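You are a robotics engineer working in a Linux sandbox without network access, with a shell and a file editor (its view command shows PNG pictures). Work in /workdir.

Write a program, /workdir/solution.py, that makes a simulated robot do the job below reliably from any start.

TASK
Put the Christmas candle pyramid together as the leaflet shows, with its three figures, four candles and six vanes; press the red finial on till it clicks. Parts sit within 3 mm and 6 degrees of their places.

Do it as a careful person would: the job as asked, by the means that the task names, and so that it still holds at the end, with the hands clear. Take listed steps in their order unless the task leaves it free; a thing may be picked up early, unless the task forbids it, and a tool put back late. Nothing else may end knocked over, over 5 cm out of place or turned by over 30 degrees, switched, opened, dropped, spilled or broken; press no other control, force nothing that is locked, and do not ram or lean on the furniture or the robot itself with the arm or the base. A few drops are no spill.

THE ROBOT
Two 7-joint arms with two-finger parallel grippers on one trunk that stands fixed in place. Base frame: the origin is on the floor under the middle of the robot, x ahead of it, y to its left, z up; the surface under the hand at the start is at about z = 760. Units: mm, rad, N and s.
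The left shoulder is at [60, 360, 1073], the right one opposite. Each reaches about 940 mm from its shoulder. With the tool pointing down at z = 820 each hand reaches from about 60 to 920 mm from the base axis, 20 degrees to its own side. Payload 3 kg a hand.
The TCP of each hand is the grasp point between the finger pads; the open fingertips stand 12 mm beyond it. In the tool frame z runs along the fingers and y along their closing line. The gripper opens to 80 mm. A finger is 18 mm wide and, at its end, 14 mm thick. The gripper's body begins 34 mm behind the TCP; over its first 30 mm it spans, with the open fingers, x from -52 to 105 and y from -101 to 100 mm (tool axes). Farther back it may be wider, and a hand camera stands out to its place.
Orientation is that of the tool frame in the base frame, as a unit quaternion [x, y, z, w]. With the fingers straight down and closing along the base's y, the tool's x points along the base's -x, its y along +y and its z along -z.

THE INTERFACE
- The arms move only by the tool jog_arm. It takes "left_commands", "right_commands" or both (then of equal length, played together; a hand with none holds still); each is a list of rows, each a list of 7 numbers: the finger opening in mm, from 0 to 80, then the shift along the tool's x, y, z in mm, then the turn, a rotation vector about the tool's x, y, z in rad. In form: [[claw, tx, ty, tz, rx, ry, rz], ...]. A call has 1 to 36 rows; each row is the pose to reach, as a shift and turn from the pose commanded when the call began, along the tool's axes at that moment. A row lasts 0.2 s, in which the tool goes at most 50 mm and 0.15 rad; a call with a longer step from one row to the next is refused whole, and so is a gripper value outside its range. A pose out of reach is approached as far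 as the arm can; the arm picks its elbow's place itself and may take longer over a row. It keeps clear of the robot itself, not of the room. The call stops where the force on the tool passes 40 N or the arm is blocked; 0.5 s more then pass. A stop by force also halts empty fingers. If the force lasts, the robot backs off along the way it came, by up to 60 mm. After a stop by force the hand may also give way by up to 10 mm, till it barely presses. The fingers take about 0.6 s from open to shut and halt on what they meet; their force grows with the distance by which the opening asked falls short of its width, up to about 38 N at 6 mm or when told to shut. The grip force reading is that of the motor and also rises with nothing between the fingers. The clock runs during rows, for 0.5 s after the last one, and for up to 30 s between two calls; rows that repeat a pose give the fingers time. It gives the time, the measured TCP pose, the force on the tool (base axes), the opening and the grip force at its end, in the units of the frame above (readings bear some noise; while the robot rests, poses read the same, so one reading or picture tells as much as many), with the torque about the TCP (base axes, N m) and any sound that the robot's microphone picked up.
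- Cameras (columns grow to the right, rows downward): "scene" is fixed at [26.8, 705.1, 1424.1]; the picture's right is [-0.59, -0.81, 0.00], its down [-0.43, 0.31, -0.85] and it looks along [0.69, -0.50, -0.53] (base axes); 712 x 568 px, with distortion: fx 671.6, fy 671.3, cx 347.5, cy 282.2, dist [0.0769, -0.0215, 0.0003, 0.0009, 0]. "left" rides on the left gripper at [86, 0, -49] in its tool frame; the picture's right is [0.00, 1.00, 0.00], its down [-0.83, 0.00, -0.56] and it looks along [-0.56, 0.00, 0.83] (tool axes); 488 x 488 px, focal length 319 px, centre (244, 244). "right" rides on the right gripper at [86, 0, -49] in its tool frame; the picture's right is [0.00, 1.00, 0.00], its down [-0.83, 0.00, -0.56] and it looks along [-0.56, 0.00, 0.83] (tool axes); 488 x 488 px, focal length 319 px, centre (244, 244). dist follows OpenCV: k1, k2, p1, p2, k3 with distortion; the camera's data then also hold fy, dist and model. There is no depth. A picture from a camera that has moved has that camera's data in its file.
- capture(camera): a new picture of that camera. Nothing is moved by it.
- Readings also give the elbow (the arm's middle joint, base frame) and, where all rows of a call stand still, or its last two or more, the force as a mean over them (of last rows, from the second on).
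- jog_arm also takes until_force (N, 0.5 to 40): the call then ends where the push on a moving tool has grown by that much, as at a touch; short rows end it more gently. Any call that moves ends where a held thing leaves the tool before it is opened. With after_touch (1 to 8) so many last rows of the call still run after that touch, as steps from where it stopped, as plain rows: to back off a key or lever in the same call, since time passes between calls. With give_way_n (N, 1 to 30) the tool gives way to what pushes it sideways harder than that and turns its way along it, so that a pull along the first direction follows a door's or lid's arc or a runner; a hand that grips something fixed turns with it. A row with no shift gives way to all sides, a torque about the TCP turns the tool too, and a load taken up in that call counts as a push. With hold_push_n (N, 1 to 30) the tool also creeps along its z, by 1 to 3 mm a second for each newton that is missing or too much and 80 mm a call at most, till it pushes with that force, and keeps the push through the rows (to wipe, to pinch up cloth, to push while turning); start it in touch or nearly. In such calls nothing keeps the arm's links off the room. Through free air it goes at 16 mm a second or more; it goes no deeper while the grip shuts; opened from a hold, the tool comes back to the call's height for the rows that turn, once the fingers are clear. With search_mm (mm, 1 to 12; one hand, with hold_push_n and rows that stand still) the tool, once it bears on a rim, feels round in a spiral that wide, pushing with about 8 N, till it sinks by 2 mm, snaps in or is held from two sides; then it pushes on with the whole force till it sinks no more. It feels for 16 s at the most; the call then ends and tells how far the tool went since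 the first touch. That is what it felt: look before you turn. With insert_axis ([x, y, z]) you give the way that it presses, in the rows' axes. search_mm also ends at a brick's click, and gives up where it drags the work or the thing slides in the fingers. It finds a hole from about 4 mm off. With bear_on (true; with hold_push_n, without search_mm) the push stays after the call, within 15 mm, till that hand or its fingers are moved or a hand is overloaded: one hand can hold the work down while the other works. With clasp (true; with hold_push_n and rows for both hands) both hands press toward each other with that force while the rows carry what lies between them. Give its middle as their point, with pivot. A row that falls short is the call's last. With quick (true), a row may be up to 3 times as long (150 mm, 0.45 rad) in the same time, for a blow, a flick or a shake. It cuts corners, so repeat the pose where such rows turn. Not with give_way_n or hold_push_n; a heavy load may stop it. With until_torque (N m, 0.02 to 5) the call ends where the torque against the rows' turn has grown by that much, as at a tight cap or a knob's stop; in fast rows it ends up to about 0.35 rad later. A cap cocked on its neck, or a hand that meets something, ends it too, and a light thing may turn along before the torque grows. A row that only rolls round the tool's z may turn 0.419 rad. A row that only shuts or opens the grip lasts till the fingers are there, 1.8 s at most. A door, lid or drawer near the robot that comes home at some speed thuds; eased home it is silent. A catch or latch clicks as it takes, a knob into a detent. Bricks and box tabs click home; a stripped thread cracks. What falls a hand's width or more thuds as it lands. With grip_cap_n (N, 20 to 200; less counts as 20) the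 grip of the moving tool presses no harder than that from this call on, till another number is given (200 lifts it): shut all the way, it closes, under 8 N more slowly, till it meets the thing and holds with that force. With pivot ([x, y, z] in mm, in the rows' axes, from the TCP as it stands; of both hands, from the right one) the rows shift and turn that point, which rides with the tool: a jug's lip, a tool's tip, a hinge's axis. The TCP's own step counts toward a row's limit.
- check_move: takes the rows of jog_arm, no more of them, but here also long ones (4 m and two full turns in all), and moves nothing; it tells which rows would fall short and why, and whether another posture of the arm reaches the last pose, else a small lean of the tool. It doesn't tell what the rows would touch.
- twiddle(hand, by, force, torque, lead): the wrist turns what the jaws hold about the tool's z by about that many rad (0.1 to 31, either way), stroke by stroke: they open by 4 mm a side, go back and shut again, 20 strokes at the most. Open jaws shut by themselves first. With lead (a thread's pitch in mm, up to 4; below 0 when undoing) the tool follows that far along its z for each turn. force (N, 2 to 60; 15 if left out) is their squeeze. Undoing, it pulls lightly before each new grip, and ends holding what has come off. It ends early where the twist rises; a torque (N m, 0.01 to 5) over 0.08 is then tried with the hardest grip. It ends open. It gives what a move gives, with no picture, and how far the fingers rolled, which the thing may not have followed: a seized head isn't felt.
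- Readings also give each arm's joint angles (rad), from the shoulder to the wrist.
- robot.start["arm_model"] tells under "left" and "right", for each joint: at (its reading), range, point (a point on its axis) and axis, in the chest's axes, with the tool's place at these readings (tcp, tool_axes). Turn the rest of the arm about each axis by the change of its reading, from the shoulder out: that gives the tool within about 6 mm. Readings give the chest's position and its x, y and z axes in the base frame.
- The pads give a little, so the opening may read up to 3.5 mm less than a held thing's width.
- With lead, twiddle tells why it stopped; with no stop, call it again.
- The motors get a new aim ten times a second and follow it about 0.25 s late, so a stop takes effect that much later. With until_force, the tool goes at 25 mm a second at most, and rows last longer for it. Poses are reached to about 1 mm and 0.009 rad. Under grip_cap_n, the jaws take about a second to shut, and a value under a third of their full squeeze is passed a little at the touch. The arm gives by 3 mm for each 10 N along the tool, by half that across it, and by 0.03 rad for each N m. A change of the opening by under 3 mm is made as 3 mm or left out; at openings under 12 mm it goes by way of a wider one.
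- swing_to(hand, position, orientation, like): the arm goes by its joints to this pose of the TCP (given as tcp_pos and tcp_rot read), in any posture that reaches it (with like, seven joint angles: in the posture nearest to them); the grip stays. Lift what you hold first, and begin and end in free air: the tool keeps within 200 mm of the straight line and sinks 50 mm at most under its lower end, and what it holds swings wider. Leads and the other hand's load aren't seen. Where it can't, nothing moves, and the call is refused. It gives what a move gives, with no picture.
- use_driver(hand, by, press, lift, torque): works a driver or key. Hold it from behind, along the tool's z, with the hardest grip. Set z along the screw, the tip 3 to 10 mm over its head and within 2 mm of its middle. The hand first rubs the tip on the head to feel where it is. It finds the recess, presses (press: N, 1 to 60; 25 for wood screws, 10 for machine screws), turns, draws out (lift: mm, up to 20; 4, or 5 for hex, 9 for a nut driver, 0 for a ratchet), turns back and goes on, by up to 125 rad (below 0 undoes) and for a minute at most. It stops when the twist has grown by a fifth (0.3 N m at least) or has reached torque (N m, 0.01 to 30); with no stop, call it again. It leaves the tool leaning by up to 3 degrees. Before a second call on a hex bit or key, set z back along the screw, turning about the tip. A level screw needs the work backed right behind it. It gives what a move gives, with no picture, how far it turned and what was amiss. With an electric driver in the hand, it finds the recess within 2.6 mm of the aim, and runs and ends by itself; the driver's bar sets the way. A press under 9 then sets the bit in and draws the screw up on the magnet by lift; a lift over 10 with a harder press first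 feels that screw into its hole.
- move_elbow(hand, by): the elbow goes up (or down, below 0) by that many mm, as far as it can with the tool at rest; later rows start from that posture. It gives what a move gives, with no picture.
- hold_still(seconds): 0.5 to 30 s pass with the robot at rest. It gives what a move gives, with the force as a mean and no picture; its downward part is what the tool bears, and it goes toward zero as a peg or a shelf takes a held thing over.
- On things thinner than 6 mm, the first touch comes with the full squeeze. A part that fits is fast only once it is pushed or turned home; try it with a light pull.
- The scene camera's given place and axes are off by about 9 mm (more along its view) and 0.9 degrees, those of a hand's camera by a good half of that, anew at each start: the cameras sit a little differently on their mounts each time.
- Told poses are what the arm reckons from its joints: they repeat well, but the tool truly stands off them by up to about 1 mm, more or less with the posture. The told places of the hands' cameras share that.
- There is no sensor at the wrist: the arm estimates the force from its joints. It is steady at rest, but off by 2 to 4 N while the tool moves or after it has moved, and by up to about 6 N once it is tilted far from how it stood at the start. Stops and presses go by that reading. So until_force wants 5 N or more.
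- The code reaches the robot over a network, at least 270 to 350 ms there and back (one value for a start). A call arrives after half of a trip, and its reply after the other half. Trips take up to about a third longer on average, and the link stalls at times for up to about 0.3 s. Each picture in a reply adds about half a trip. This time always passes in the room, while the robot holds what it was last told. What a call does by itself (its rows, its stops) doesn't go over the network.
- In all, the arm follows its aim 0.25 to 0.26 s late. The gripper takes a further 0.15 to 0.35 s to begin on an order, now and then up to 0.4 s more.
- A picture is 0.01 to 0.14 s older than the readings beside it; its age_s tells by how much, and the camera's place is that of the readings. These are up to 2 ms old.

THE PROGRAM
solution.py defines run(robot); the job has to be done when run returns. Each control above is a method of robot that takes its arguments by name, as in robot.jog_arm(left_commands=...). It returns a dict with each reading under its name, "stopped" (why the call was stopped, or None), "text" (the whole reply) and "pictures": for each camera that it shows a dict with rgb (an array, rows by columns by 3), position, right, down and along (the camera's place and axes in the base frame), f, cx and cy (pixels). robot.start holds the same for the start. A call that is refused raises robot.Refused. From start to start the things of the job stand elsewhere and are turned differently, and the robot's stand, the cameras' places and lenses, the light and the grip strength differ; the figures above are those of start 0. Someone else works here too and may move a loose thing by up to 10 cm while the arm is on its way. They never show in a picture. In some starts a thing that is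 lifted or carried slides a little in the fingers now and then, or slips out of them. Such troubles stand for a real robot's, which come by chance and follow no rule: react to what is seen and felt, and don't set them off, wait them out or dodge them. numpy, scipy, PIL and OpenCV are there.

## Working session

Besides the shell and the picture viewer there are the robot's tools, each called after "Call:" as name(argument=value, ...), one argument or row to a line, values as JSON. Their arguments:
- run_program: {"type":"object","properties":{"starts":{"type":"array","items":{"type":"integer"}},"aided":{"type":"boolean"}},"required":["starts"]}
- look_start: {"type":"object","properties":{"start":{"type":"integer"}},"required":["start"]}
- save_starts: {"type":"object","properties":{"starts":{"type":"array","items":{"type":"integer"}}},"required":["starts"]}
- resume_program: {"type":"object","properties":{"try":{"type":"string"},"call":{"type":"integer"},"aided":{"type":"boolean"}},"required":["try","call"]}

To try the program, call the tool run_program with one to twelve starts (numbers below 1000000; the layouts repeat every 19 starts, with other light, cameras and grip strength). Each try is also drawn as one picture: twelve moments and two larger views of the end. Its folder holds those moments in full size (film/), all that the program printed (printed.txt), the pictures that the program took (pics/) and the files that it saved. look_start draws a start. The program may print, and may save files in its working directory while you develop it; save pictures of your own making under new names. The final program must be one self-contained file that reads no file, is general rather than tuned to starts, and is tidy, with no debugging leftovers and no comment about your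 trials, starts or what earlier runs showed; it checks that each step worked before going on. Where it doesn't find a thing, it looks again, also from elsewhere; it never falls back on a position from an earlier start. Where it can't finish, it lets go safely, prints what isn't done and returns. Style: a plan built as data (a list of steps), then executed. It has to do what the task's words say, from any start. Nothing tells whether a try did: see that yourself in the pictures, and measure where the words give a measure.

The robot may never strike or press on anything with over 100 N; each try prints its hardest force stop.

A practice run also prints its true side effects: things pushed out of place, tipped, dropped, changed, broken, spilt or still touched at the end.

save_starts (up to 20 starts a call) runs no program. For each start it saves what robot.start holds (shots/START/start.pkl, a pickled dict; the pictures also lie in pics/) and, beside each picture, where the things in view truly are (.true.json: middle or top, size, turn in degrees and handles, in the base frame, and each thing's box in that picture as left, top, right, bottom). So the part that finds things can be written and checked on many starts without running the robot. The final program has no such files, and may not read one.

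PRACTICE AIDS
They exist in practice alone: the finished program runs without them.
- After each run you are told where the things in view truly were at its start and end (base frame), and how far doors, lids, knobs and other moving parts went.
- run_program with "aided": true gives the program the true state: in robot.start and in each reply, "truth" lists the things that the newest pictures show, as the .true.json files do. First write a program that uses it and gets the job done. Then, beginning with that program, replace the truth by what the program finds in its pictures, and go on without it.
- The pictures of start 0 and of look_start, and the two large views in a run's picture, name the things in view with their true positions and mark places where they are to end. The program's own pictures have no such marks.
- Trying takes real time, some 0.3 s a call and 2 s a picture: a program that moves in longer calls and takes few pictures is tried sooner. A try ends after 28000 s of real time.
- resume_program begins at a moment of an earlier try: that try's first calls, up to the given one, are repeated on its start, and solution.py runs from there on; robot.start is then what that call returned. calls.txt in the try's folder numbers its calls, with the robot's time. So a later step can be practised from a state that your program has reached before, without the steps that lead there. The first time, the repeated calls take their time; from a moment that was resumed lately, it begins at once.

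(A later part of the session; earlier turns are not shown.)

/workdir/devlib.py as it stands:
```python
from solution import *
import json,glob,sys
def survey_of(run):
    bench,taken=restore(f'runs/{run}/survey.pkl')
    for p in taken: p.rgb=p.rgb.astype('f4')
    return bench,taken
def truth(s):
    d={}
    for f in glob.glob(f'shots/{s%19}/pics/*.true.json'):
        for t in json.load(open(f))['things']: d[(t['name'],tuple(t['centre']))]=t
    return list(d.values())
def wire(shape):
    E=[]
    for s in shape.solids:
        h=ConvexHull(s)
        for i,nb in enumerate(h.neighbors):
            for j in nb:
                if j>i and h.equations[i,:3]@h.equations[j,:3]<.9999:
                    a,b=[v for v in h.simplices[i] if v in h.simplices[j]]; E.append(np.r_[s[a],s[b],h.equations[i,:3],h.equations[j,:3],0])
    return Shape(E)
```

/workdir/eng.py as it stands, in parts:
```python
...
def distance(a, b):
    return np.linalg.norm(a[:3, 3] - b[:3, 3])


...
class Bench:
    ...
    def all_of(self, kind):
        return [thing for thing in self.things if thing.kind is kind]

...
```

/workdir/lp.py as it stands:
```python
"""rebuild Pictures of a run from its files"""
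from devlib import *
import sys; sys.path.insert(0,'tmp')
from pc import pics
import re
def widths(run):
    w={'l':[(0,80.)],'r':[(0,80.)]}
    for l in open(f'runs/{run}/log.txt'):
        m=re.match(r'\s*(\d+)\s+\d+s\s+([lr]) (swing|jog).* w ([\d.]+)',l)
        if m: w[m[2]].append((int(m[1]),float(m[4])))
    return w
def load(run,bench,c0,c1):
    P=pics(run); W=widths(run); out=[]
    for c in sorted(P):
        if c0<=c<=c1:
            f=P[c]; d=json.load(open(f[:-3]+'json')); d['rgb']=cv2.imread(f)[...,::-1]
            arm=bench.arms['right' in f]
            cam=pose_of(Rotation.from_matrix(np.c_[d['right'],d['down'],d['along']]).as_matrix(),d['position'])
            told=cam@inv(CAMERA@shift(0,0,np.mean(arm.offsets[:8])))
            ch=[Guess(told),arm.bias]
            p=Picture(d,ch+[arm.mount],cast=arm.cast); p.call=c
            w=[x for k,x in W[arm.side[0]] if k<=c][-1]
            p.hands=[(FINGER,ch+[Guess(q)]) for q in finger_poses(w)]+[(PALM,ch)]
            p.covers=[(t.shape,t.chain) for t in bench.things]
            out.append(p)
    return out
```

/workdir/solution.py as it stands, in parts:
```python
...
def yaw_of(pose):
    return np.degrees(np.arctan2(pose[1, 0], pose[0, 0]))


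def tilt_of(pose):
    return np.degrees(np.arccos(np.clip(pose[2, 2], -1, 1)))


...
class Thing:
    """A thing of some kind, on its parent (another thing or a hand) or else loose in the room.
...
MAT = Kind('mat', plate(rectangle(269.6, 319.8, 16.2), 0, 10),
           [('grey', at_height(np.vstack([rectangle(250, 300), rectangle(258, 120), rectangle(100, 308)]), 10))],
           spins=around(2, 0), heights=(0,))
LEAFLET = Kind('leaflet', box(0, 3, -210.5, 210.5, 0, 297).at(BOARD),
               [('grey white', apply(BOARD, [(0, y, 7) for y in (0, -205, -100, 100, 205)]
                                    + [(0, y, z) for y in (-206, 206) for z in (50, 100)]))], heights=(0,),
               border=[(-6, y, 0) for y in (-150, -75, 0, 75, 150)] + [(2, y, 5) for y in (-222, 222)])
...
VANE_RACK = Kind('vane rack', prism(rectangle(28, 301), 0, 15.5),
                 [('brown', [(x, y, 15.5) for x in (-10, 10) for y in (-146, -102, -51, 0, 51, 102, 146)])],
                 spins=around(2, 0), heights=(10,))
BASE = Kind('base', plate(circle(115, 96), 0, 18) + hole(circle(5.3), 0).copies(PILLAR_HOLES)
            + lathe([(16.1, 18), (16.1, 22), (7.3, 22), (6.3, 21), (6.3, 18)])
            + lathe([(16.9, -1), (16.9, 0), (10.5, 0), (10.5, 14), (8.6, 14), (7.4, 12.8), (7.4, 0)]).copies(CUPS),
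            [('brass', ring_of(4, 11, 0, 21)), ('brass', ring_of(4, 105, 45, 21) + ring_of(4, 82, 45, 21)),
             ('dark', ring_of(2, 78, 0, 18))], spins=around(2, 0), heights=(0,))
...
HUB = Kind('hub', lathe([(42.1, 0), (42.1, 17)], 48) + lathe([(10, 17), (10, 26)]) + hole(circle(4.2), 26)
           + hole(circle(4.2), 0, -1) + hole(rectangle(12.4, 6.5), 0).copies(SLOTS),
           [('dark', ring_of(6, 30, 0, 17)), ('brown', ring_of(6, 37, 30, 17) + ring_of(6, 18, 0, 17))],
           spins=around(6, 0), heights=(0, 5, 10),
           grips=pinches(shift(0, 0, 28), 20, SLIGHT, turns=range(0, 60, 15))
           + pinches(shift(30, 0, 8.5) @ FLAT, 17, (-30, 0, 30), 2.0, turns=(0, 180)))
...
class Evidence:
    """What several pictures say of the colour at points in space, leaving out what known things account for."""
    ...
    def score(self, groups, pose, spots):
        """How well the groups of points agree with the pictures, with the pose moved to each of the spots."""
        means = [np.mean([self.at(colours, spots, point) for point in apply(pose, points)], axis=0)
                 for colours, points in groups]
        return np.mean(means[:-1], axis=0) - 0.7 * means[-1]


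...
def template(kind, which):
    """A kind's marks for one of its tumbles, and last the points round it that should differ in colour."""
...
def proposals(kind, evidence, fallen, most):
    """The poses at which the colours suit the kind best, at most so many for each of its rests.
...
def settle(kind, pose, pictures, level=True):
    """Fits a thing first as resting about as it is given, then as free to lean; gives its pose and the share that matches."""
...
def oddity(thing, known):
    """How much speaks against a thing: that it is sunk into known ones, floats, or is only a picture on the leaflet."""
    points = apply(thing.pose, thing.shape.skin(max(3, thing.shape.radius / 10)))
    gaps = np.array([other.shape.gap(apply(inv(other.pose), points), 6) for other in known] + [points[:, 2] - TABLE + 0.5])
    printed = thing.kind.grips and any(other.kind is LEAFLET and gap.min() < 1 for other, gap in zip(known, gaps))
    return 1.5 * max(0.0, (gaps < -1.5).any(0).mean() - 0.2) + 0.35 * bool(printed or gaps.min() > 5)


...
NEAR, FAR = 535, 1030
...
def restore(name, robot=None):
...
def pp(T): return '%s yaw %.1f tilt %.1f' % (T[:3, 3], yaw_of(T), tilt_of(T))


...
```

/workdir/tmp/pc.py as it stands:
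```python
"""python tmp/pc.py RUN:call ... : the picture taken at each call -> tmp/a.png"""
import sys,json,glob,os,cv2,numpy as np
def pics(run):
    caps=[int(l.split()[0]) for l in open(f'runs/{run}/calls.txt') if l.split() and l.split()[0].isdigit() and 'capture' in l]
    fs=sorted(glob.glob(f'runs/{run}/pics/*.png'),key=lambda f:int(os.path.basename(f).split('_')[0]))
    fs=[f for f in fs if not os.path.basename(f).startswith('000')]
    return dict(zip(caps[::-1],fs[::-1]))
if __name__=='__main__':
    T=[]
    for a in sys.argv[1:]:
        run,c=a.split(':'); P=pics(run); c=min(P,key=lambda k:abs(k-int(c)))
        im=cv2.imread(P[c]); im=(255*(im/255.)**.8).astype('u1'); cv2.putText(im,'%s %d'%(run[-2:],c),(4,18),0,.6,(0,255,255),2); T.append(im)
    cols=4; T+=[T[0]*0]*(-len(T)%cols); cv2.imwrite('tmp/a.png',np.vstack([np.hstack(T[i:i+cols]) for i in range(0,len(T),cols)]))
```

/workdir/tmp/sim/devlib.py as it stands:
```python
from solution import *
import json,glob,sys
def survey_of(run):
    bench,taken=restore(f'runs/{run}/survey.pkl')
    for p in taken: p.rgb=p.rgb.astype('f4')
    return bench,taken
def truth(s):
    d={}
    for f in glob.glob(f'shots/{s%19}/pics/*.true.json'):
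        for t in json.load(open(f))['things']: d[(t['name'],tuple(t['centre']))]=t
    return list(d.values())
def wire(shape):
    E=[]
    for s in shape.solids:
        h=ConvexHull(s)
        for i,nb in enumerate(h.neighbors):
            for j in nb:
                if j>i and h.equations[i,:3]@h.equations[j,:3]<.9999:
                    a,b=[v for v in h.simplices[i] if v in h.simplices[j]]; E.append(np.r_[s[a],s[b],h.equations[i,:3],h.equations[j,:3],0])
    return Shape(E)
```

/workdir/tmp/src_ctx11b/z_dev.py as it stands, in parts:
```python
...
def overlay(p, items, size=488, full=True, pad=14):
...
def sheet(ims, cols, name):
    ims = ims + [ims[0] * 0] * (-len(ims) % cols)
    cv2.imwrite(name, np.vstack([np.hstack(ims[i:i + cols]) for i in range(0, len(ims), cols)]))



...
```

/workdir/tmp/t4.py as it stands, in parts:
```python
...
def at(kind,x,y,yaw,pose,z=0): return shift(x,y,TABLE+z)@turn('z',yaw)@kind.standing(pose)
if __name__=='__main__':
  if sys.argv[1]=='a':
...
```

View /workdir/runs/037_start109/survey.png

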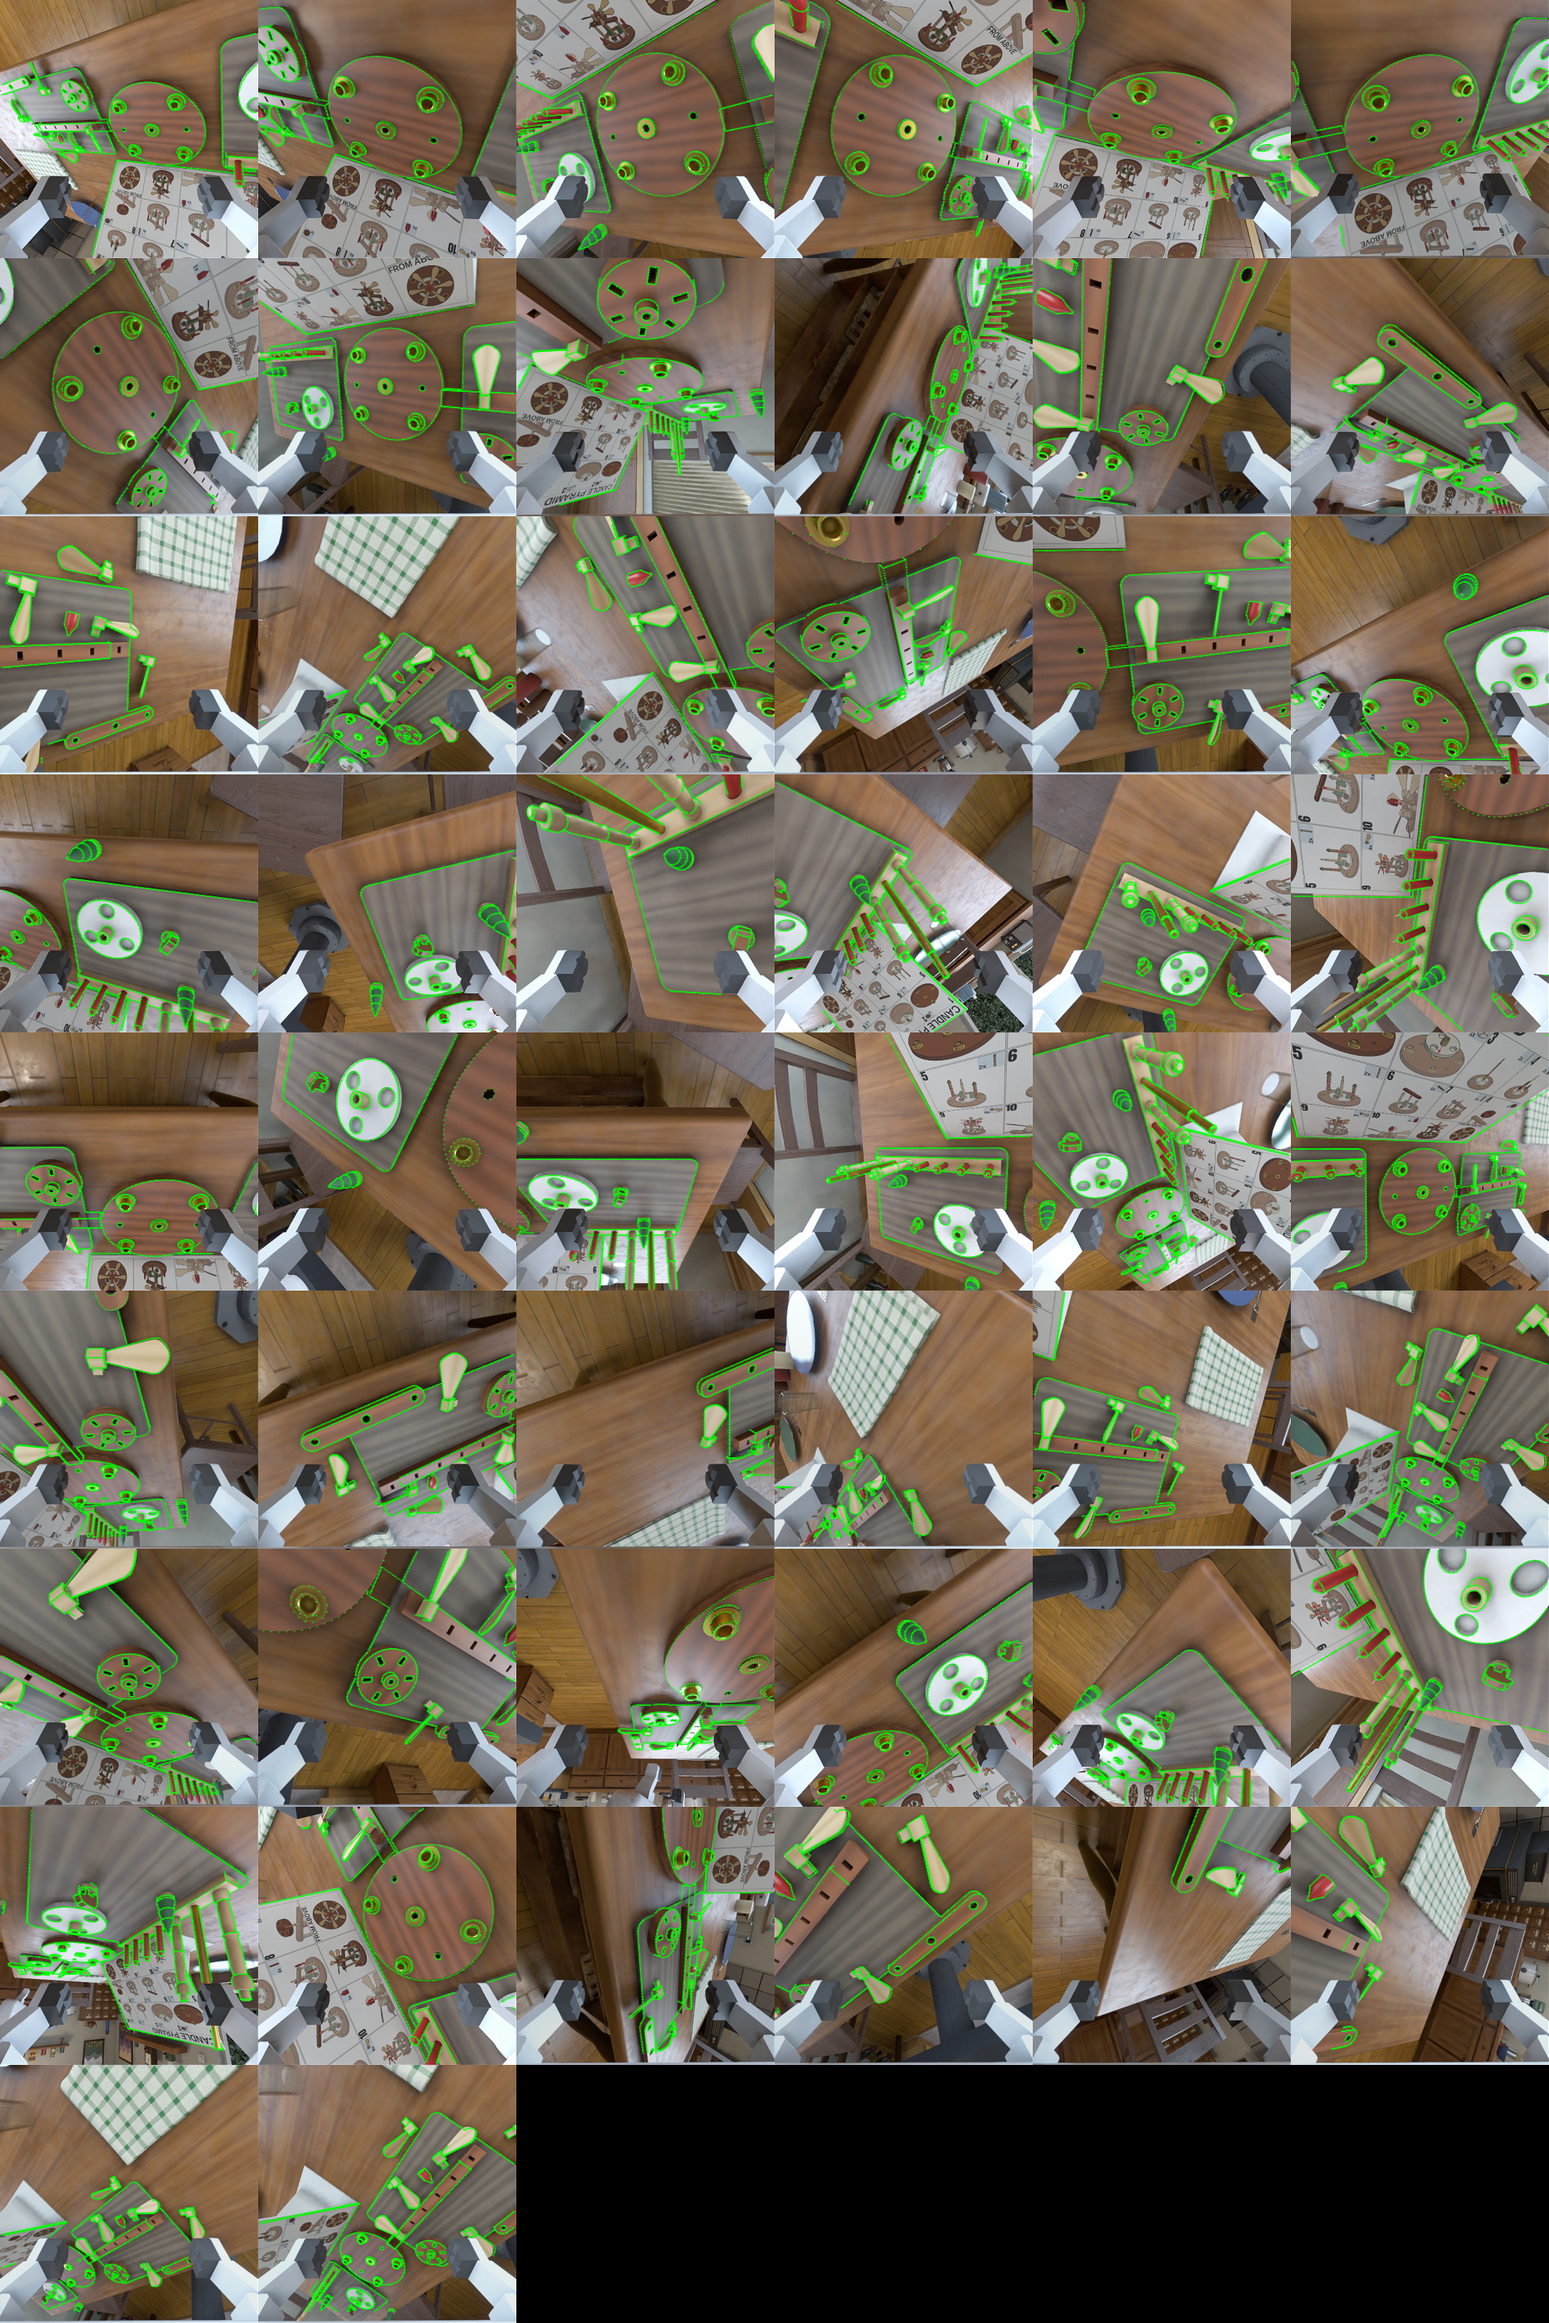

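```bash
cd /workdir; cat > tmp/sv.py <<'EOF'
from lp import *
import solution as S
def setup(run,c1,kinds):
    bench=restore(f'runs/{run}/ck00.pkl')[0]; allt=list(bench.things)
    bench.things=[t for t in allt if t.kind in kinds][:len(kinds)]
    P=load(run,bench,7,c1); return bench,P,allt
def show(kind,P,bench,low,high,count=1):
    margin=2*kind.shape.radius; ev=Evidence(P,bench.things,np.subtract(low,margin),np.add(high,margin))
    for which,pose in proposals(kind,ev,False,6+2*count):
        s0=ev.score(template(kind,which),pose,np.zeros((1,2)))[0]
        p2,share=settle(kind,pose,P,True); t=Thing(kind,p2)
        print('  prop',np.round(pose[:3,3]),round(yaw_of(pose)),'%.2f'%s0,'->',np.round(p2[:3,3]),round(yaw_of(p2)),round(tilt_of(p2)),'share %.2f col %.2f odd %.2f'%(share,ev.score(template(kind,which),p2,np.zeros((1,2)))[0],oddity(t,bench.things)))
if __name__=='__main__':
    bench,P,allt=setup('037_start109',69,(BASE,LEAFLET)); y=120
    print([(t.kind.name,pp(t.pose)) for t in allt if t.kind is MAT])
    show(MAT,P,bench,(NEAR,y-600),(FAR,y+150))
    bench,P,allt=setup('037_start102',71,(BASE,LEAFLET,MAT,VANE_RACK))
    print([(t.kind.name,pp(t.pose)) for t in allt if t.kind is HUB])
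    show(HUB,P,bench,(NEAR,y-600),(FAR,y+150))
EOF
./py tmp/sv.py
```

```text
[('mat', '[749.93 424.16 760.  ] yaw -0.1 tilt 0.0'), ('mat', '[ 734.75 -184.97  760.  ] yaw -179.8 tilt 0.0')]
  prop [752. 424. 760.] 0 0.75 -> [750. 424. 760.] 0 0 share 0.63 col 0.70 odd 0.00
  prop [749. 428. 760.] 2 0.65 -> [750. 424. 760.] 0 0 share 0.63 col 0.70 odd 0.00
  prop [754. 424. 760.] 4 0.56 -> [750. 424. 760.] 0 0 share 0.63 col 0.70 odd 0.00
  prop [704. 424. 760.] 0 0.51 -> [701. 424. 760.] 0 0 share 0.39 col 0.52 odd 0.00
  prop [754. 420. 760.] 177 0.49 -> [750. 424. 760.] 180 0 share 0.63 col 0.70 odd 0.00
  prop [773. 396. 760.] 91 0.45 -> [775. 398. 760.] 90 0 share 0.44 col 0.42 odd 0.00
  prop [701. 420. 760.] 2 0.43 -> [699. 424. 760.] 0 0 share 0.49 col 0.51 odd 0.00
  prop [ 736. -184.  760.] 0 0.43 -> [ 735. -185.  760.] 0 0 share 0.54 col 0.43 odd 0.00
[('hub', '[594.19 -72.41 766.64] yaw -118.1 tilt 9.1')]
  prop [943. -22. 770.] 8 0.40 -> [949. -19. 773.] 11 10 share 0.20 col 0.32 odd 0.35
  prop [943. -26. 770.] 0 0.39 -> [949. -21. 768.] 0 11 share 0.21 col 0.27 odd 0.35
  prop [946.  79. 760.] 40 0.37 -> [947.  79. 766.] 40 8 share 0.25 col 0.28 odd 0.35
  prop [942. -21. 770.] 51 0.37 -> [949. -18. 774.] 56 13 share 0.23 col 0.32 odd 0.35
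  prop [935.  85. 770.] 43 0.37 -> [940.  91. 772.] 45 3 share 0.23 col 0.26 odd 0.35
  prop [949. -20. 770.] 20 0.36 -> [952. -17. 768.] 17 5 share 0.24 col 0.32 odd 0.35
  prop [949.  69. 765.] 36 0.36 -> [959.  76. 764.] 35 5 share 0.51 col 0.23 odd 0.35
  prop [948.  80. 765.] 12 0.36 -> [955.  83. 766.] 10 8 share 0.39 col 0.30 odd 0.35
```

```bash
cd /workdir; show(){ sed -n "$2" runs/037_start$1/log.txt | grep -v "swing\|NONE" | cut -c1-215 | sed 's/stopped in row.*the force on the tool changed.*/FORCE/'; }; grep -n PRINT runs/037_start102/log.txt | cut -c1-120; show 102 826,900p
```

```text
495: 569  1239s PRINT put a vane on the hub: the vane lies otherwise than planned for
502: 574  1249s PRINT put a vane on the hub: the vane lies otherwise than planned for
561: 622  1372s PRINT put a vane on the hub: the vane had to be put down, as there was no way on with this grip
648: 710  1623s PRINT put a vane on the hub: the vane is not where it was
711: 764  1793s PRINT put a vane on the hub: the vane is not where it was
832: 877  2055s PRINT put a finial on the spindle: the finial is not where it was
849: 895  2114s PRINT put a finial on the spindle: the fingers stopped 14 mm short and 35 mm wide at the finial
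857: 901  2125s PRINT put a finial on the spindle: the fingers stopped 14 mm short and 35 mm wide at the finial
944: 967  2261s PRINT turn the turntable as drawn: there is no way to turn the turntable
945: 967  2261s PRINT turn the turntable as drawn: there is no way to turn the turntable
946: 967  2261s PRINT turn the turntable as drawn: there is no way to turn the turntable
949: 968  2267s PRINT ALL STEPS DONE
950: 968  2267s PRINT calls 968 sim 2267.2 real 3955 cpu 546 MB 571
 873  2043s choose_any ('r[w19 o35 at [-5  0  8] lean 2 az 259]', '[ 810.71 -292.52  779.45] yaw -52.2 tilt 88.7', 'span 19 skew 0 cost 0.9')
 877  2055s   track finial LOST 0.21 n3 [ 810.71 -292.52  779.45] yaw -52.2 tilt 88.7
 877  2055s PRINT put a finial on the spindle: the finial is not where it was
 881  2062s   track finial LOST 0.26 n3 [ 810.71 -292.52  779.45] yaw -52.2 tilt 88.7
 889  2084s seek finial [('1.09', [836, -281, 779], 90)]
 889  2084s choose finial cost 10.8 [ 821.64 -291.96  779.45] yaw -50.9 tilt 89.9 r[w19 o35 at [-5  0 -2] lean 1 az 304] => l[w19 o35 at [-1  0 25] lean 50 az 80] -> l[w19 o35 at [-1  0 25] lean 10 az 152]
 891  2105s   track finial  0.76 n2 [ 821.4  -292.35  779.08] yaw -51.5 tilt 89.4
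 892  2108s     r jog_arm 6  tcp [ 820.8 -294.2  805.6] F [ 0.  -1.4  0.8] w 35.1 
 893  2108s   track finial  0.77 n2 [ 821.4  -292.15  778.94] yaw -51.7 tilt 89.4
 894  2111s     r jog_arm 5 {'until_force': 10} tcp [ 821.  -294.4  797.1] F [-1.5 -2.8  2.9] w 35.3 STOP FORCE
 895  2114s     r jog_arm 7  tcp [ 820.9 -294.7  854.7] F [ 0.5 -3.2 -0.4] w 35.1 
 895  2114s PRINT put a finial on the spindle: the fingers stopped 14 mm short and 35 mm wide at the finial
 895  2114s choose finial cost 15.3 [ 821.4  -292.15  778.94] yaw -51.7 tilt 89.4 r[w19 o35 at [-5  0 -2] lean 2 az 284] => l[w19 o35 at [-1  0 25] lean 50 az 80] -> l[w19 o35 at [-1  0 25] lean 10 az 152]
 897  2117s   track finial  0.75 n2 [ 821.39 -292.24  778.84] yaw -51.8 tilt 89.3
 898  2120s     r jog_arm 4  tcp [ 820.4 -294.   805.6] F [ 0.2 -1.9  0.3] w 35.1 
 899  2120s   track finial  0.75 n2 [ 821.07 -292.25  779.21] yaw -51.6 tilt 89.5
 900  2123s     r jog_arm 5 {'until_force': 10} tcp [ 820.6 -294.3  797.3] F [-0.1 -1.5  0.4] w 35.1 STOP FORCE
 901  2125s     r jog_arm 7  tcp [ 820.6 -295.3  853.7] F [-0.6 -1.7  0.6] w 35.1 
 901  2125s PRINT put a finial on the spindle: the fingers stopped 14 mm short and 35 mm wide at the finial
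 901  2125s choose finial cost 18.6 [ 821.07 -292.25  779.21] yaw -51.6 tilt 89.5 r[w19 o29 at [-5  0 -3] lean 11 az 226] => l[w19 o35 at [ 0  0 25] lean 50 az 140] -> l[w19 o35 at [ 0  0 25] lean 0 az 184]
 903  2129s   track finial  0.76 n2 [ 821.43 -292.11  778.99] yaw -51.7 tilt 89.3
 904  2133s     r jog_arm 6  tcp [ 816.7 -296.6  805.2] F [-1.2 -1.   1.3] w 29.3 
 905  2133s   track finial  0.79 n2 [ 821.25 -292.17  779.16] yaw -51.5 tilt 89.4
 906  2136s     r jog_arm 5 {'until_force': 10} tcp [ 820.  -293.7  784.3] F [ 1.3 -2.3  1.8] w 29.3 
 907  2138s     r jog_arm 1  tcp [ 819.7 -293.9  783.9] F [ 0.2 -2.3  1.7] w 16.9 
 908  2140s     r jog_arm 5  tcp [ 819.5 -294.1  833.5] F [-1.4 -2.5  0.6] w 16.9 
 909  2140s   track finial  0.83 n2 in hand [-0.63  0.14  0.53  0.16 -0.95  1.42]
 909  2140s choose finial cost 5.5 [ 821.11 -291.89  828.48] yaw 87.3 tilt 88.8 inhand => l[w19 o35 at [ 0  0 25] lean 73 az 110] -> l[w19 o35 at [ 0  0 25] lean 0 az 184]
 915  2152s   track finial  0.79 n2 in hand [-0.58  0.14  0.46  0.39 -0.72  1.39]
 916  2157s     l jog_arm 8  tcp [625.1 -13.7 890.7] F [-2.6 -1.1 -4.8] w 34.4 
 917  2157s   track finial  0.8 n2 in hand [-0.55  0.15  0.43  0.42 -0.6   1.46]
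 918  2160s     l jog_arm 5 {'until_force': 10} tcp [631.7 -33.2 884. ] F [-2.8 -1.1 -4.9] w 34.4 
 919  2162s     l jog_arm 1  tcp [631.8 -33.  884.1] F [-1.9 -1.1 -4.2] w 17.9 
 920  2165s     r jog_arm 10  tcp [ 632.2 -100.3  950.7] F [ 0.7 -0.6  0.7] w 34.0 
 921  2165s   track finial  0.82 n2 in hand [-0.25 -0.05 -0.29 -0.55  0.09 -0.09]
 921  2165s choose finial cost 1.1 [639.51 -55.83 876.58] yaw 14.5 tilt 72.1 inhand  -> l[w19 o35 at [ 0  0 25] lean 0 az 7]
 931  2184s   track finial  0.85 n2 in hand [-0.32 -0.05 -0.31 -0.47 -0.    0.13] on host [  0.25  -0.33 247.22   0.03  -0.14  -5.71]
 932  2189s     l jog_arm 10 {'until_force': 10} tcp [ 769.5  118.6 1001.3] F [ 0.   0.1 -0.7] w 17.9 
 934  2189s   track finial  0.81 n2 in hand [-0.32 -0.06 -0.3  -0.43  0.09  0.38] on host [  0.61  -0.32 211.79   0.03  -0.02  -5.01]
 935  2193s     l jog_arm 4 {'until_force': 10} tcp [ 769.6  119.  1001.5] F [ 0.4  0.5 -1.5] w 17.9 
 937  2193s   track finial  0.81 n2 in hand [-0.25 -0.06 -0.32 -0.43  0.11  0.6 ] on host [  0.21  -0.25 211.85   0.08   0.    -5.03]
 938  2198s     l jog_arm 10 {'until_force': 7} tcp [770.4 119.5 989.6] F [-0.7  0.7  4.6] w 17.9 
 940  2198s   track finial  0.8 n2 in hand [-0.19 -0.04 -0.34 -0.39  0.02  0.6 ] on host [ -0.03   0.35 200.12   0.3   -0.15  -5.17]
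 941  2202s     l jog_arm 7 {'until_force': 30} tcp [772.  119.1 989.2] F [-0.6  0.5 12.6] w 17.9 
 942  2204s     l jog_arm 4 {'until_force': 30} tcp [772.7 118.8 985.9] F [-0.2  0.1 13. ] w 17.9  heard: snap
 943  2206s     l jog_arm 4  tcp [773.1 118.6 985.8] F [-1.4  0.   1.3] w 17.9 
 943  2206s PRESS True
 944  2209s     l jog_arm 9  tcp [ 773.8  118.9 1045.8] F [ 1.3 -0.1 -3.1] w 34.8 
 946  2209s   track finial  0.73 n2 [770.11 118.99 964.45] yaw -88.5 tilt 0.0 on host [  0.17  -0.01 199.13   0.03  -0.15   0.14]
```

```bash
cd /workdir; show(){ sed -n "$2" runs/037_start$1/log.txt | grep -v "swing\|NONE" | cut -c1-200 | sed 's/stopped in row.*the force on the tool changed.*/FORCE/'; }; grep -n PRINT runs/037_start103/log.txt | cut -c1-120; grep -n PRINT runs/037_start110/log.txt | cut -c1-120; a=$(grep -n PRINT runs/037_start103/log.txt | sed -n 1p | cut -d: -f1); show 103 $((a-12)),$((a+22))p; echo ....; a=$(grep -n PRINT runs/037_start103/log.txt | sed -n 2p | cut -d: -f1); show 103 $((a-10)),$((a+32))p;  echo ....; a=$(grep -n PRINT runs/037_start103/log.txt | sed -n 4p | cut -d: -f1); show 103 $((a-10)),$((a+14))p; echo; a=$(grep -n PRINT runs/037_start110/log.txt | sed -n 2p | cut -d: -f1); show 110 $((a-12)),$((a+40))p
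```

```text
415: 466   925s PRINT put a candle on the base: the left hand was stopped: stopped in row 17 (left hand): the force on t
459: 512  1030s PRINT put a hub on the spindle: the hub is not where it was
486: 539  1124s PRINT put a hub on the spindle: the hub is not where it was
541: 595  1278s PRINT put a vane on the hub: the fingers stopped 23 mm short and 18 mm wide at the vane
552: 605  1296s PRINT put a vane on the hub: the vane is not where it was
670: 736  1591s PRINT put a vane on the hub: the vane is not where it was
858: 903  1992s PRINT ALL STEPS DONE
859: 903  1992s PRINT calls 903 sim 1991.8 real 3620 cpu 378 MB 326
59:  71   140s PRINT put a turntable on the base: the turntable is not where it was
699: 739  1621s PRINT put a vane on the hub: the fingers stopped 1 mm short and 0 mm wide at the vane
714: 746  1638s PRINT put a vane on the hub: the fingers stopped 1 mm short and 0 mm wide at the vane
729: 753  1659s PRINT put a vane on the hub: the fingers stopped 1 mm short and 0 mm wide at the vane
789: 809  1785s PRINT put a vane on the hub: the vane is not where it was
959: 958  2134s PRINT ALL STEPS DONE
960: 958  2134s PRINT calls 958 sim 2134.4 real 3840 cpu 438 MB 343
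 455   894s   track candle  0.72 n2 [849.88 336.49 769.89] yaw -80.4 tilt 2.1
 456   898s     l jog_arm 5 {'until_force': 10} tcp [847.6 337.9 831.3] F [ 0.   1.1 -0.5] w 30.2 
 457   899s     l jog_arm 1  tcp [847.7 337.9 831.6] F [-0.1  1.  -0.3] w 13.1 
 458   902s     l jog_arm 10  tcp [847.6 336.9 898.9] F [ 1.   0.2 -3.7] w 12.6 
 459   902s   track candle  0.69 n13 in hand [-1.11  0.14  0.83  1.02  1.61  0.56]
 459   902s choose candle cost 0.8 [847.68 337.41 837.71] yaw -35.7 tilt 1.7 inhand  -> l[w14 o30 at [-2  0 62] lean 12 az 133]
 465   912s   track candle  0.7 n12 in hand [-0.01  0.31  1.52  1.2   2.2   0.49] on host [-68.18 -66.85 111.43  -0.26   0.42  37.64]
 466   925s     l jog_arm 18 {'until_force': 10} tcp [705.4 187.4 866.2] F [ 0.7 -1.4 -1. ] w 12.5 STOP FORCE
 466   925s PRINT put a candle on the base: the left hand was stopped: FORCE
 466   925s choose candle cost 0.8 [705.34 188.09 802.95] yaw -52.3 tilt 0.6 inhand  -> l[w14 o30 at [-1  0 63] lean 12 az 158]
 468   933s     l jog_arm 14 {'until_force': 14} tcp [705.  188.8 932.3] F [ 2.6  0.  -2.1] w 12.6 
 472   939s   track candle  0.83 n10 in hand [ 2.21 -0.1  15.6   1.58  1.82 -0.23] on host [-65.34 -65.21  86.8   -0.05  -0.58  63.19]
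 473   947s     l jog_arm 13 {'until_force': 10} tcp [703.9 187.3 873.8] F [ 2.   0.5 -0.7] w 12.6 
 475   947s   track candle  0.82 n2 in hand [ 2.57 -0.09 15.41  1.45  1.82 -0.36] on host [-66.11 -66.47  36.93  -0.05  -0.    62.88]
 476   952s     l jog_arm 11 {'until_force': 7} tcp [703.9 187.2 856.5] F [1.7 0.4 1.4] w 12.6 
 478   952s   track candle  0.8 n2 in hand [ 2.57 -0.07 15.4   1.32  1.75 -0.39] on host [-66.18 -66.01  20.04   0.12   0.01  62.52]
 479   957s     l jog_arm 9  tcp [691.3 191.7 917.7] F [ 2.3 -1.4 -0.1] w 29.6 
 481   957s   track candle  0.77 n2 [704.57 187.79 779.54] yaw 134.4 tilt 0.2 on host [ -66.41  -66.     19.53   -0.1     0.28 -135.53]
 481   957s CHECKPOINT 12 call 481 real 2109
 481   957s choose candle cost 3.9 [847.86 292.95 770.06] yaw -90.1 tilt 0.5 l[w14 o30 at [ 3  0 59] lean 80 az 140]  -> l[w14 o30 at [ 3  0 59] lean 80 az 95]
 484   966s   track candle  0.67 n3 [848.78 292.91 769.99] yaw -90.2 tilt 0.3
 485   970s     l jog_arm 9  tcp [829.2 309.2 832.3] F [-0.6 -0.3  0. ] w 29.6 
 486   970s   track candle  0.72 n2 [849.48 292.37 770.35] yaw -89.8 tilt 0.3
 487   974s     l jog_arm 5 {'until_force': 10} tcp [846.3 294.6 828.3] F [-1.  -0.9  1.3] w 29.6 
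 488   975s     l jog_arm 1  tcp [846.2 295.  828.3] F [-1.  -0.8  1.5] w 12.6 
 489   980s     l jog_arm 15  tcp [844.7 295.5 955.9] F [-2.4  1.2  0.2] w 12.6 
....
 504  1006s   track candle  0.72 n2 in hand [ 0.13 -0.05 -0.32 -0.37 -0.44  0.05] on host [ -66.08   66.06   20.31   -0.25   -0.39 -172.31]
 505  1012s     l jog_arm 13  tcp [820.5 304.7 858.2] F [ 1.9  0.1 -3.1] w 29.6 
 507  1012s   track candle  0.79 n2 [836.61 186.98 779.98] yaw 45.0 tilt 0.1 on host [-65.86  66.    19.94   0.08  -0.12 135.21]
 507  1012s CHECKPOINT 13 call 507 real 2169
 507  1012s choose hub cost 2.8 [671.9  -78.41 770.22] yaw -88.1 tilt 0.3 l[w20 o36 at [ 0  0 32] lean 0 az 223]  -> l[w20 o36 at [ 0  0 31] lean 0 az 275]
 512  1030s   track hub LOST 0.15 n3 [671.9  -78.41 770.22] yaw -88.1 tilt 0.3
 512  1030s PRINT put a hub on the spindle: the hub is not where it was
 519  1046s   track hub LOST 0.19 n3 [671.9  -78.41 770.22] yaw -88.1 tilt 0.3
 528  1070s seek hub [('1.08', [676, -145, 783], 0)]
 528  1070s choose hub cost 3.9 [ 675.79 -144.96  770.18] yaw -88.0 tilt 0.2 l[w20 o36 at [ 0  0 31] lean 10 az 138]  -> l[w20 o36 at [ 0  0 31] lean 10 az 132]
 532  1111s   track hub  0.87 n2 [ 675.27 -145.95  769.54] yaw -87.9 tilt 0.1
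 533  1114s     l jog_arm 5  tcp [ 672.5 -143.   823.1] F [ 1.8 -1.6 -0.4] w 35.5 
 534  1114s   track hub  0.87 n2 [ 675.32 -145.84  769.58] yaw -87.8 tilt 0.1
 535  1117s     l jog_arm 5 {'until_force': 10} tcp [ 675.5 -145.7  801.4] F [ 0.9 -0.7  0.4] w 35.5 
 536  1119s     l jog_arm 1  tcp [ 675.5 -145.7  801.6] F [ 1.1 -0.6  0.4] w 17.9 
 537  1121s     l jog_arm 4  tcp [ 675.9 -145.3  840.1] F [ 1.6  1.1 -0.4] w 17.9 
 538  1121s   track hub  0.84 n2 in hand [ 0.18  0.08  0.66  0.17  0.09 -0.12]
 538  1121s choose hub cost 1.3 [ 675.8  -144.96  808.25] yaw -87.9 tilt 0.3 inhand  -> l[w19 o35 at [ 0  0 32] lean 10 az 133]
 539  1124s PRINT put a hub on the spindle: the hub is not where it was
 546  1141s seek hub [('1.06', [666, -47, 783], 0)]
....
 586  1261s     r jog_arm 1  tcp [ 500.5 -440.7 1081.6] F [ 0.3 -0.1  0. ] w 17.4 
 591  1268s   track vane  0.57 n3 in hand [ 2.84 -0.09 -2.92 -0.52 -8.54 -0.1 ]
 592  1272s     r jog_arm 6  tcp [ 627.  -139.9  889.6] F [-2.2 -9.7  5.3] w 17.6 
 593  1272s   track vane  0.52 n3 in hand [ 3.01 -0.14 -2.95 -0.38 -8.09  0.21]
 594  1275s     r jog_arm 5 {'until_force': 10} tcp [ 628.6 -135.7  887.4] F [-1.2 -0.5  3.5] w 17.6 STOP FORCE
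 595  1278s     r jog_arm 8  tcp [ 617.3 -202.   897.7] F [-0.4  0.5  3.3] w 17.4 
 595  1278s PRINT put a vane on the hub: the fingers stopped 23 mm short and 18 mm wide at the vane
 595  1278s choose vane cost 6.0 [640.65 -54.87 866.33] yaw -99.9 tilt 8.1 inhand => r[w2 o18 at [61 -1 11] lean 96 az 182] -> r[w2 o18 at [61 -1 11] lean 97 az 253]
 603  1292s   track vane  0.57 n3 in hand [ 2.67 -0.49 -1.47 -0.05 -5.72  1.97]
 604  1296s     r jog_arm 6  tcp [557.6 -69.1 874.9] F [-11.7  -3.3   7.1] w 17.3 
 605  1296s   track vane LOST 0.46 n3 in hand [ 2.67 -0.49 -1.47 -0.05 -5.72  1.97]
 605  1296s PRINT put a vane on the hub: the vane is not where it was
 606  1302s     l jog_arm 19 {'until_force': 14} tcp [674.6 -30.  961. ] F [ 2.4  1.  -2.5] w 11.5 

 731  1595s choose vane cost 9.2 [ 887.6 -169.3  778.4] yaw 62.9 tilt 125.6 r[w12 o28 at [  0  -2 -18] lean 46 az 152] => l[w2 o18 at [60  2 13] lean 62 az 178] -> l[w2 o18 at [60  2 13] lean 69 az 18
 734  1608s   track vane  0.57 n3 [ 886.69 -167.86  782.3 ] yaw 61.6 tilt 123.2
 735  1612s     r jog_arm 5  tcp [ 873.1 -159.4  813. ] F [-0.4  2.2  1.7] w 28.1 
 736  1612s   track vane  0.55 n3 [ 886.67 -167.89  782.54] yaw 61.5 tilt 122.9
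 737  1615s     r jog_arm 5 {'until_force': 10} tcp [ 873.3 -159.2  790.5] F [0.3 1.8 1.8] w 28.1 
 738  1617s     r jog_arm 1  tcp [ 873.3 -159.2  790.5] F [0.3 1.9 1.8] w 0.0 
 739  1621s     r jog_arm 8  tcp [ 872.9 -159.2  847.3] F [0.9 2.4 0.1] w 28.0 
 739  1621s PRINT put a vane on the hub: the fingers stopped 1 mm short and 0 mm wide at the vane
 739  1621s choose vane cost 9.8 [ 886.67 -167.89  782.54] yaw 61.5 tilt 122.9 r[w13 o29 at [ -1   4 -19] lean 32 az 152] => l[w2 o18 at [61 -1 11] lean 46 az 114] -> l[w2 o18 at [61 -1 11] lean 97 az
 741  1626s   track vane  0.66 n3 [ 886.17 -167.7   781.19] yaw 61.9 tilt 120.0
 742  1629s     r jog_arm 4  tcp [ 863.2 -154.5  812.9] F [-0.7  2.9 -0.1] w 28.0 
 743  1629s   track vane  0.64 n3 [ 886.02 -167.56  780.75] yaw 61.8 tilt 119.8
 744  1633s     r jog_arm 5 {'until_force': 10} tcp [ 873.3 -160.   794.1] F [-0.4  2.9  0.9] w 28.0 
 745  1635s     r jog_arm 1  tcp [ 873.2 -160.   794.1] F [-0.2  2.9  0.9] w 0.0 
 746  1638s     r jog_arm 7  tcp [ 852.3 -149.   832.4] F [0.5 2.1 0.2] w 29.0 
 746  1638s PRINT put a vane on the hub: the fingers stopped 1 mm short and 0 mm wide at the vane
 746  1638s choose vane cost 10.2 [ 886.02 -167.56  780.75] yaw 61.8 tilt 119.8 r[w12 o28 at [  0   8 -20] lean 24 az 144] => l[w12 o28 at [ 5  0 16] lean 54 az 101] -> l[w12 o28 at [ 5  0 16] lean 0 
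 748  1648s   track vane  0.77 n2 [ 886.19 -167.51  780.93] yaw 62.1 tilt 121.4
 749  1651s     r jog_arm 4  tcp [ 867.9 -155.   818.7] F [-0.5  2.3  0.9] w 29.0 
 750  1651s   track vane  0.75 n2 [ 886.37 -167.42  780.66] yaw 61.9 tilt 121.1
 751  1655s     r jog_arm 5 {'until_force': 10} tcp [ 876.4 -160.9  799.3] F [-0.6  2.6 -0.2] w 29.0 
 752  1656s     r jog_arm 1  tcp [ 876.3 -160.7  798.9] F [-0.6  2.5 -0.4] w 0.0 
 753  1659s     r jog_arm 7  tcp [ 861.4 -149.3  840.9] F [ 0.9  2.4 -0.7] w 28.0 
 753  1659s PRINT put a vane on the hub: the fingers stopped 1 mm short and 0 mm wide at the vane
 753  1659s choose vane cost 10.1 [ 886.37 -167.42  780.66] yaw 61.9 tilt 121.1 r[w26 o42 at [ 1 10  7] lean 29 az 204] => l[w2 o18 at [61  0 12] lean 79 az 176] -> l[w2 o18 at [62  0 12] lean 90 az 1
 756  1669s   track vane  0.69 n3 [ 886.11 -167.33  781.48] yaw 61.9 tilt 120.1
```

```bash
cd /workdir; cat > tmp/r102.py <<'EOF'
from lp import *
run='037_start102'
bench=restore(f'runs/{run}/ck15.pkl')[0]
rack=bench.all_of(VANE_RACK)[0]; mat=min(bench.all_of(MAT),key=lambda m:distance(m.pose,rack.pose))
print(pp(rack.pose),pp(mat.pose))
ims=[]
for c0,c1 in ((623,638),(711,722),(765,776),(878,889),(890,894)):
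    P=load(run,bench,c0,c1)
    for p in P: p.covers=[(t.shape,t.chain) for t in (rack,mat)]
    print(c0,len(P),[(t.kind.name,pp(r[0]),round(r[1],2)) for t in (rack,mat) for r in [settle(t.kind,t.pose,P)]])
    ims+=[overlay(p,p.covers,400) for p in P[-2:]]
sheet(ims,5,'tmp/a.png')
EOF
./py tmp/r102.py
```

```text
[ 771.51 -185.17  770.  ] yaw 0.0 tilt 0.0 [ 749.27 -185.65  760.  ] yaw -180.0 tilt 0.0
623 5 [('vane rack', '[ 771.51 -185.17  770.  ] yaw 0.0 tilt 0.0', np.float64(0.0)), ('mat', '[ 749.27 -185.65  760.  ] yaw -180.0 tilt 0.0', np.float64(0.0))]
711 5 [('vane rack', '[ 771.51 -185.17  770.  ] yaw 0.0 tilt 0.0', np.float64(0.0)), ('mat', '[ 749.27 -185.65  760.  ] yaw -180.0 tilt 0.0', np.float64(0.0))]
765 5 [('vane rack', '[ 771.51 -185.17  770.  ] yaw 0.0 tilt 0.0', np.float64(0.0)), ('mat', '[ 749.27 -185.65  760.  ] yaw -180.0 tilt 0.0', np.float64(0.0))]
878 5 [('vane rack', '[ 771.51 -185.17  770.  ] yaw 0.0 tilt 0.0', np.float64(0.0)), ('mat', '[ 749.27 -185.65  760.  ] yaw -180.0 tilt 0.0', np.float64(0.0))]
890 2 [('vane rack', '[ 771.51 -185.17  770.  ] yaw 0.0 tilt 0.0', np.float64(0.0)), ('mat', '[ 749.27 -185.65  760.  ] yaw -180.0 tilt 0.0', np.float64(0.0))]
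```

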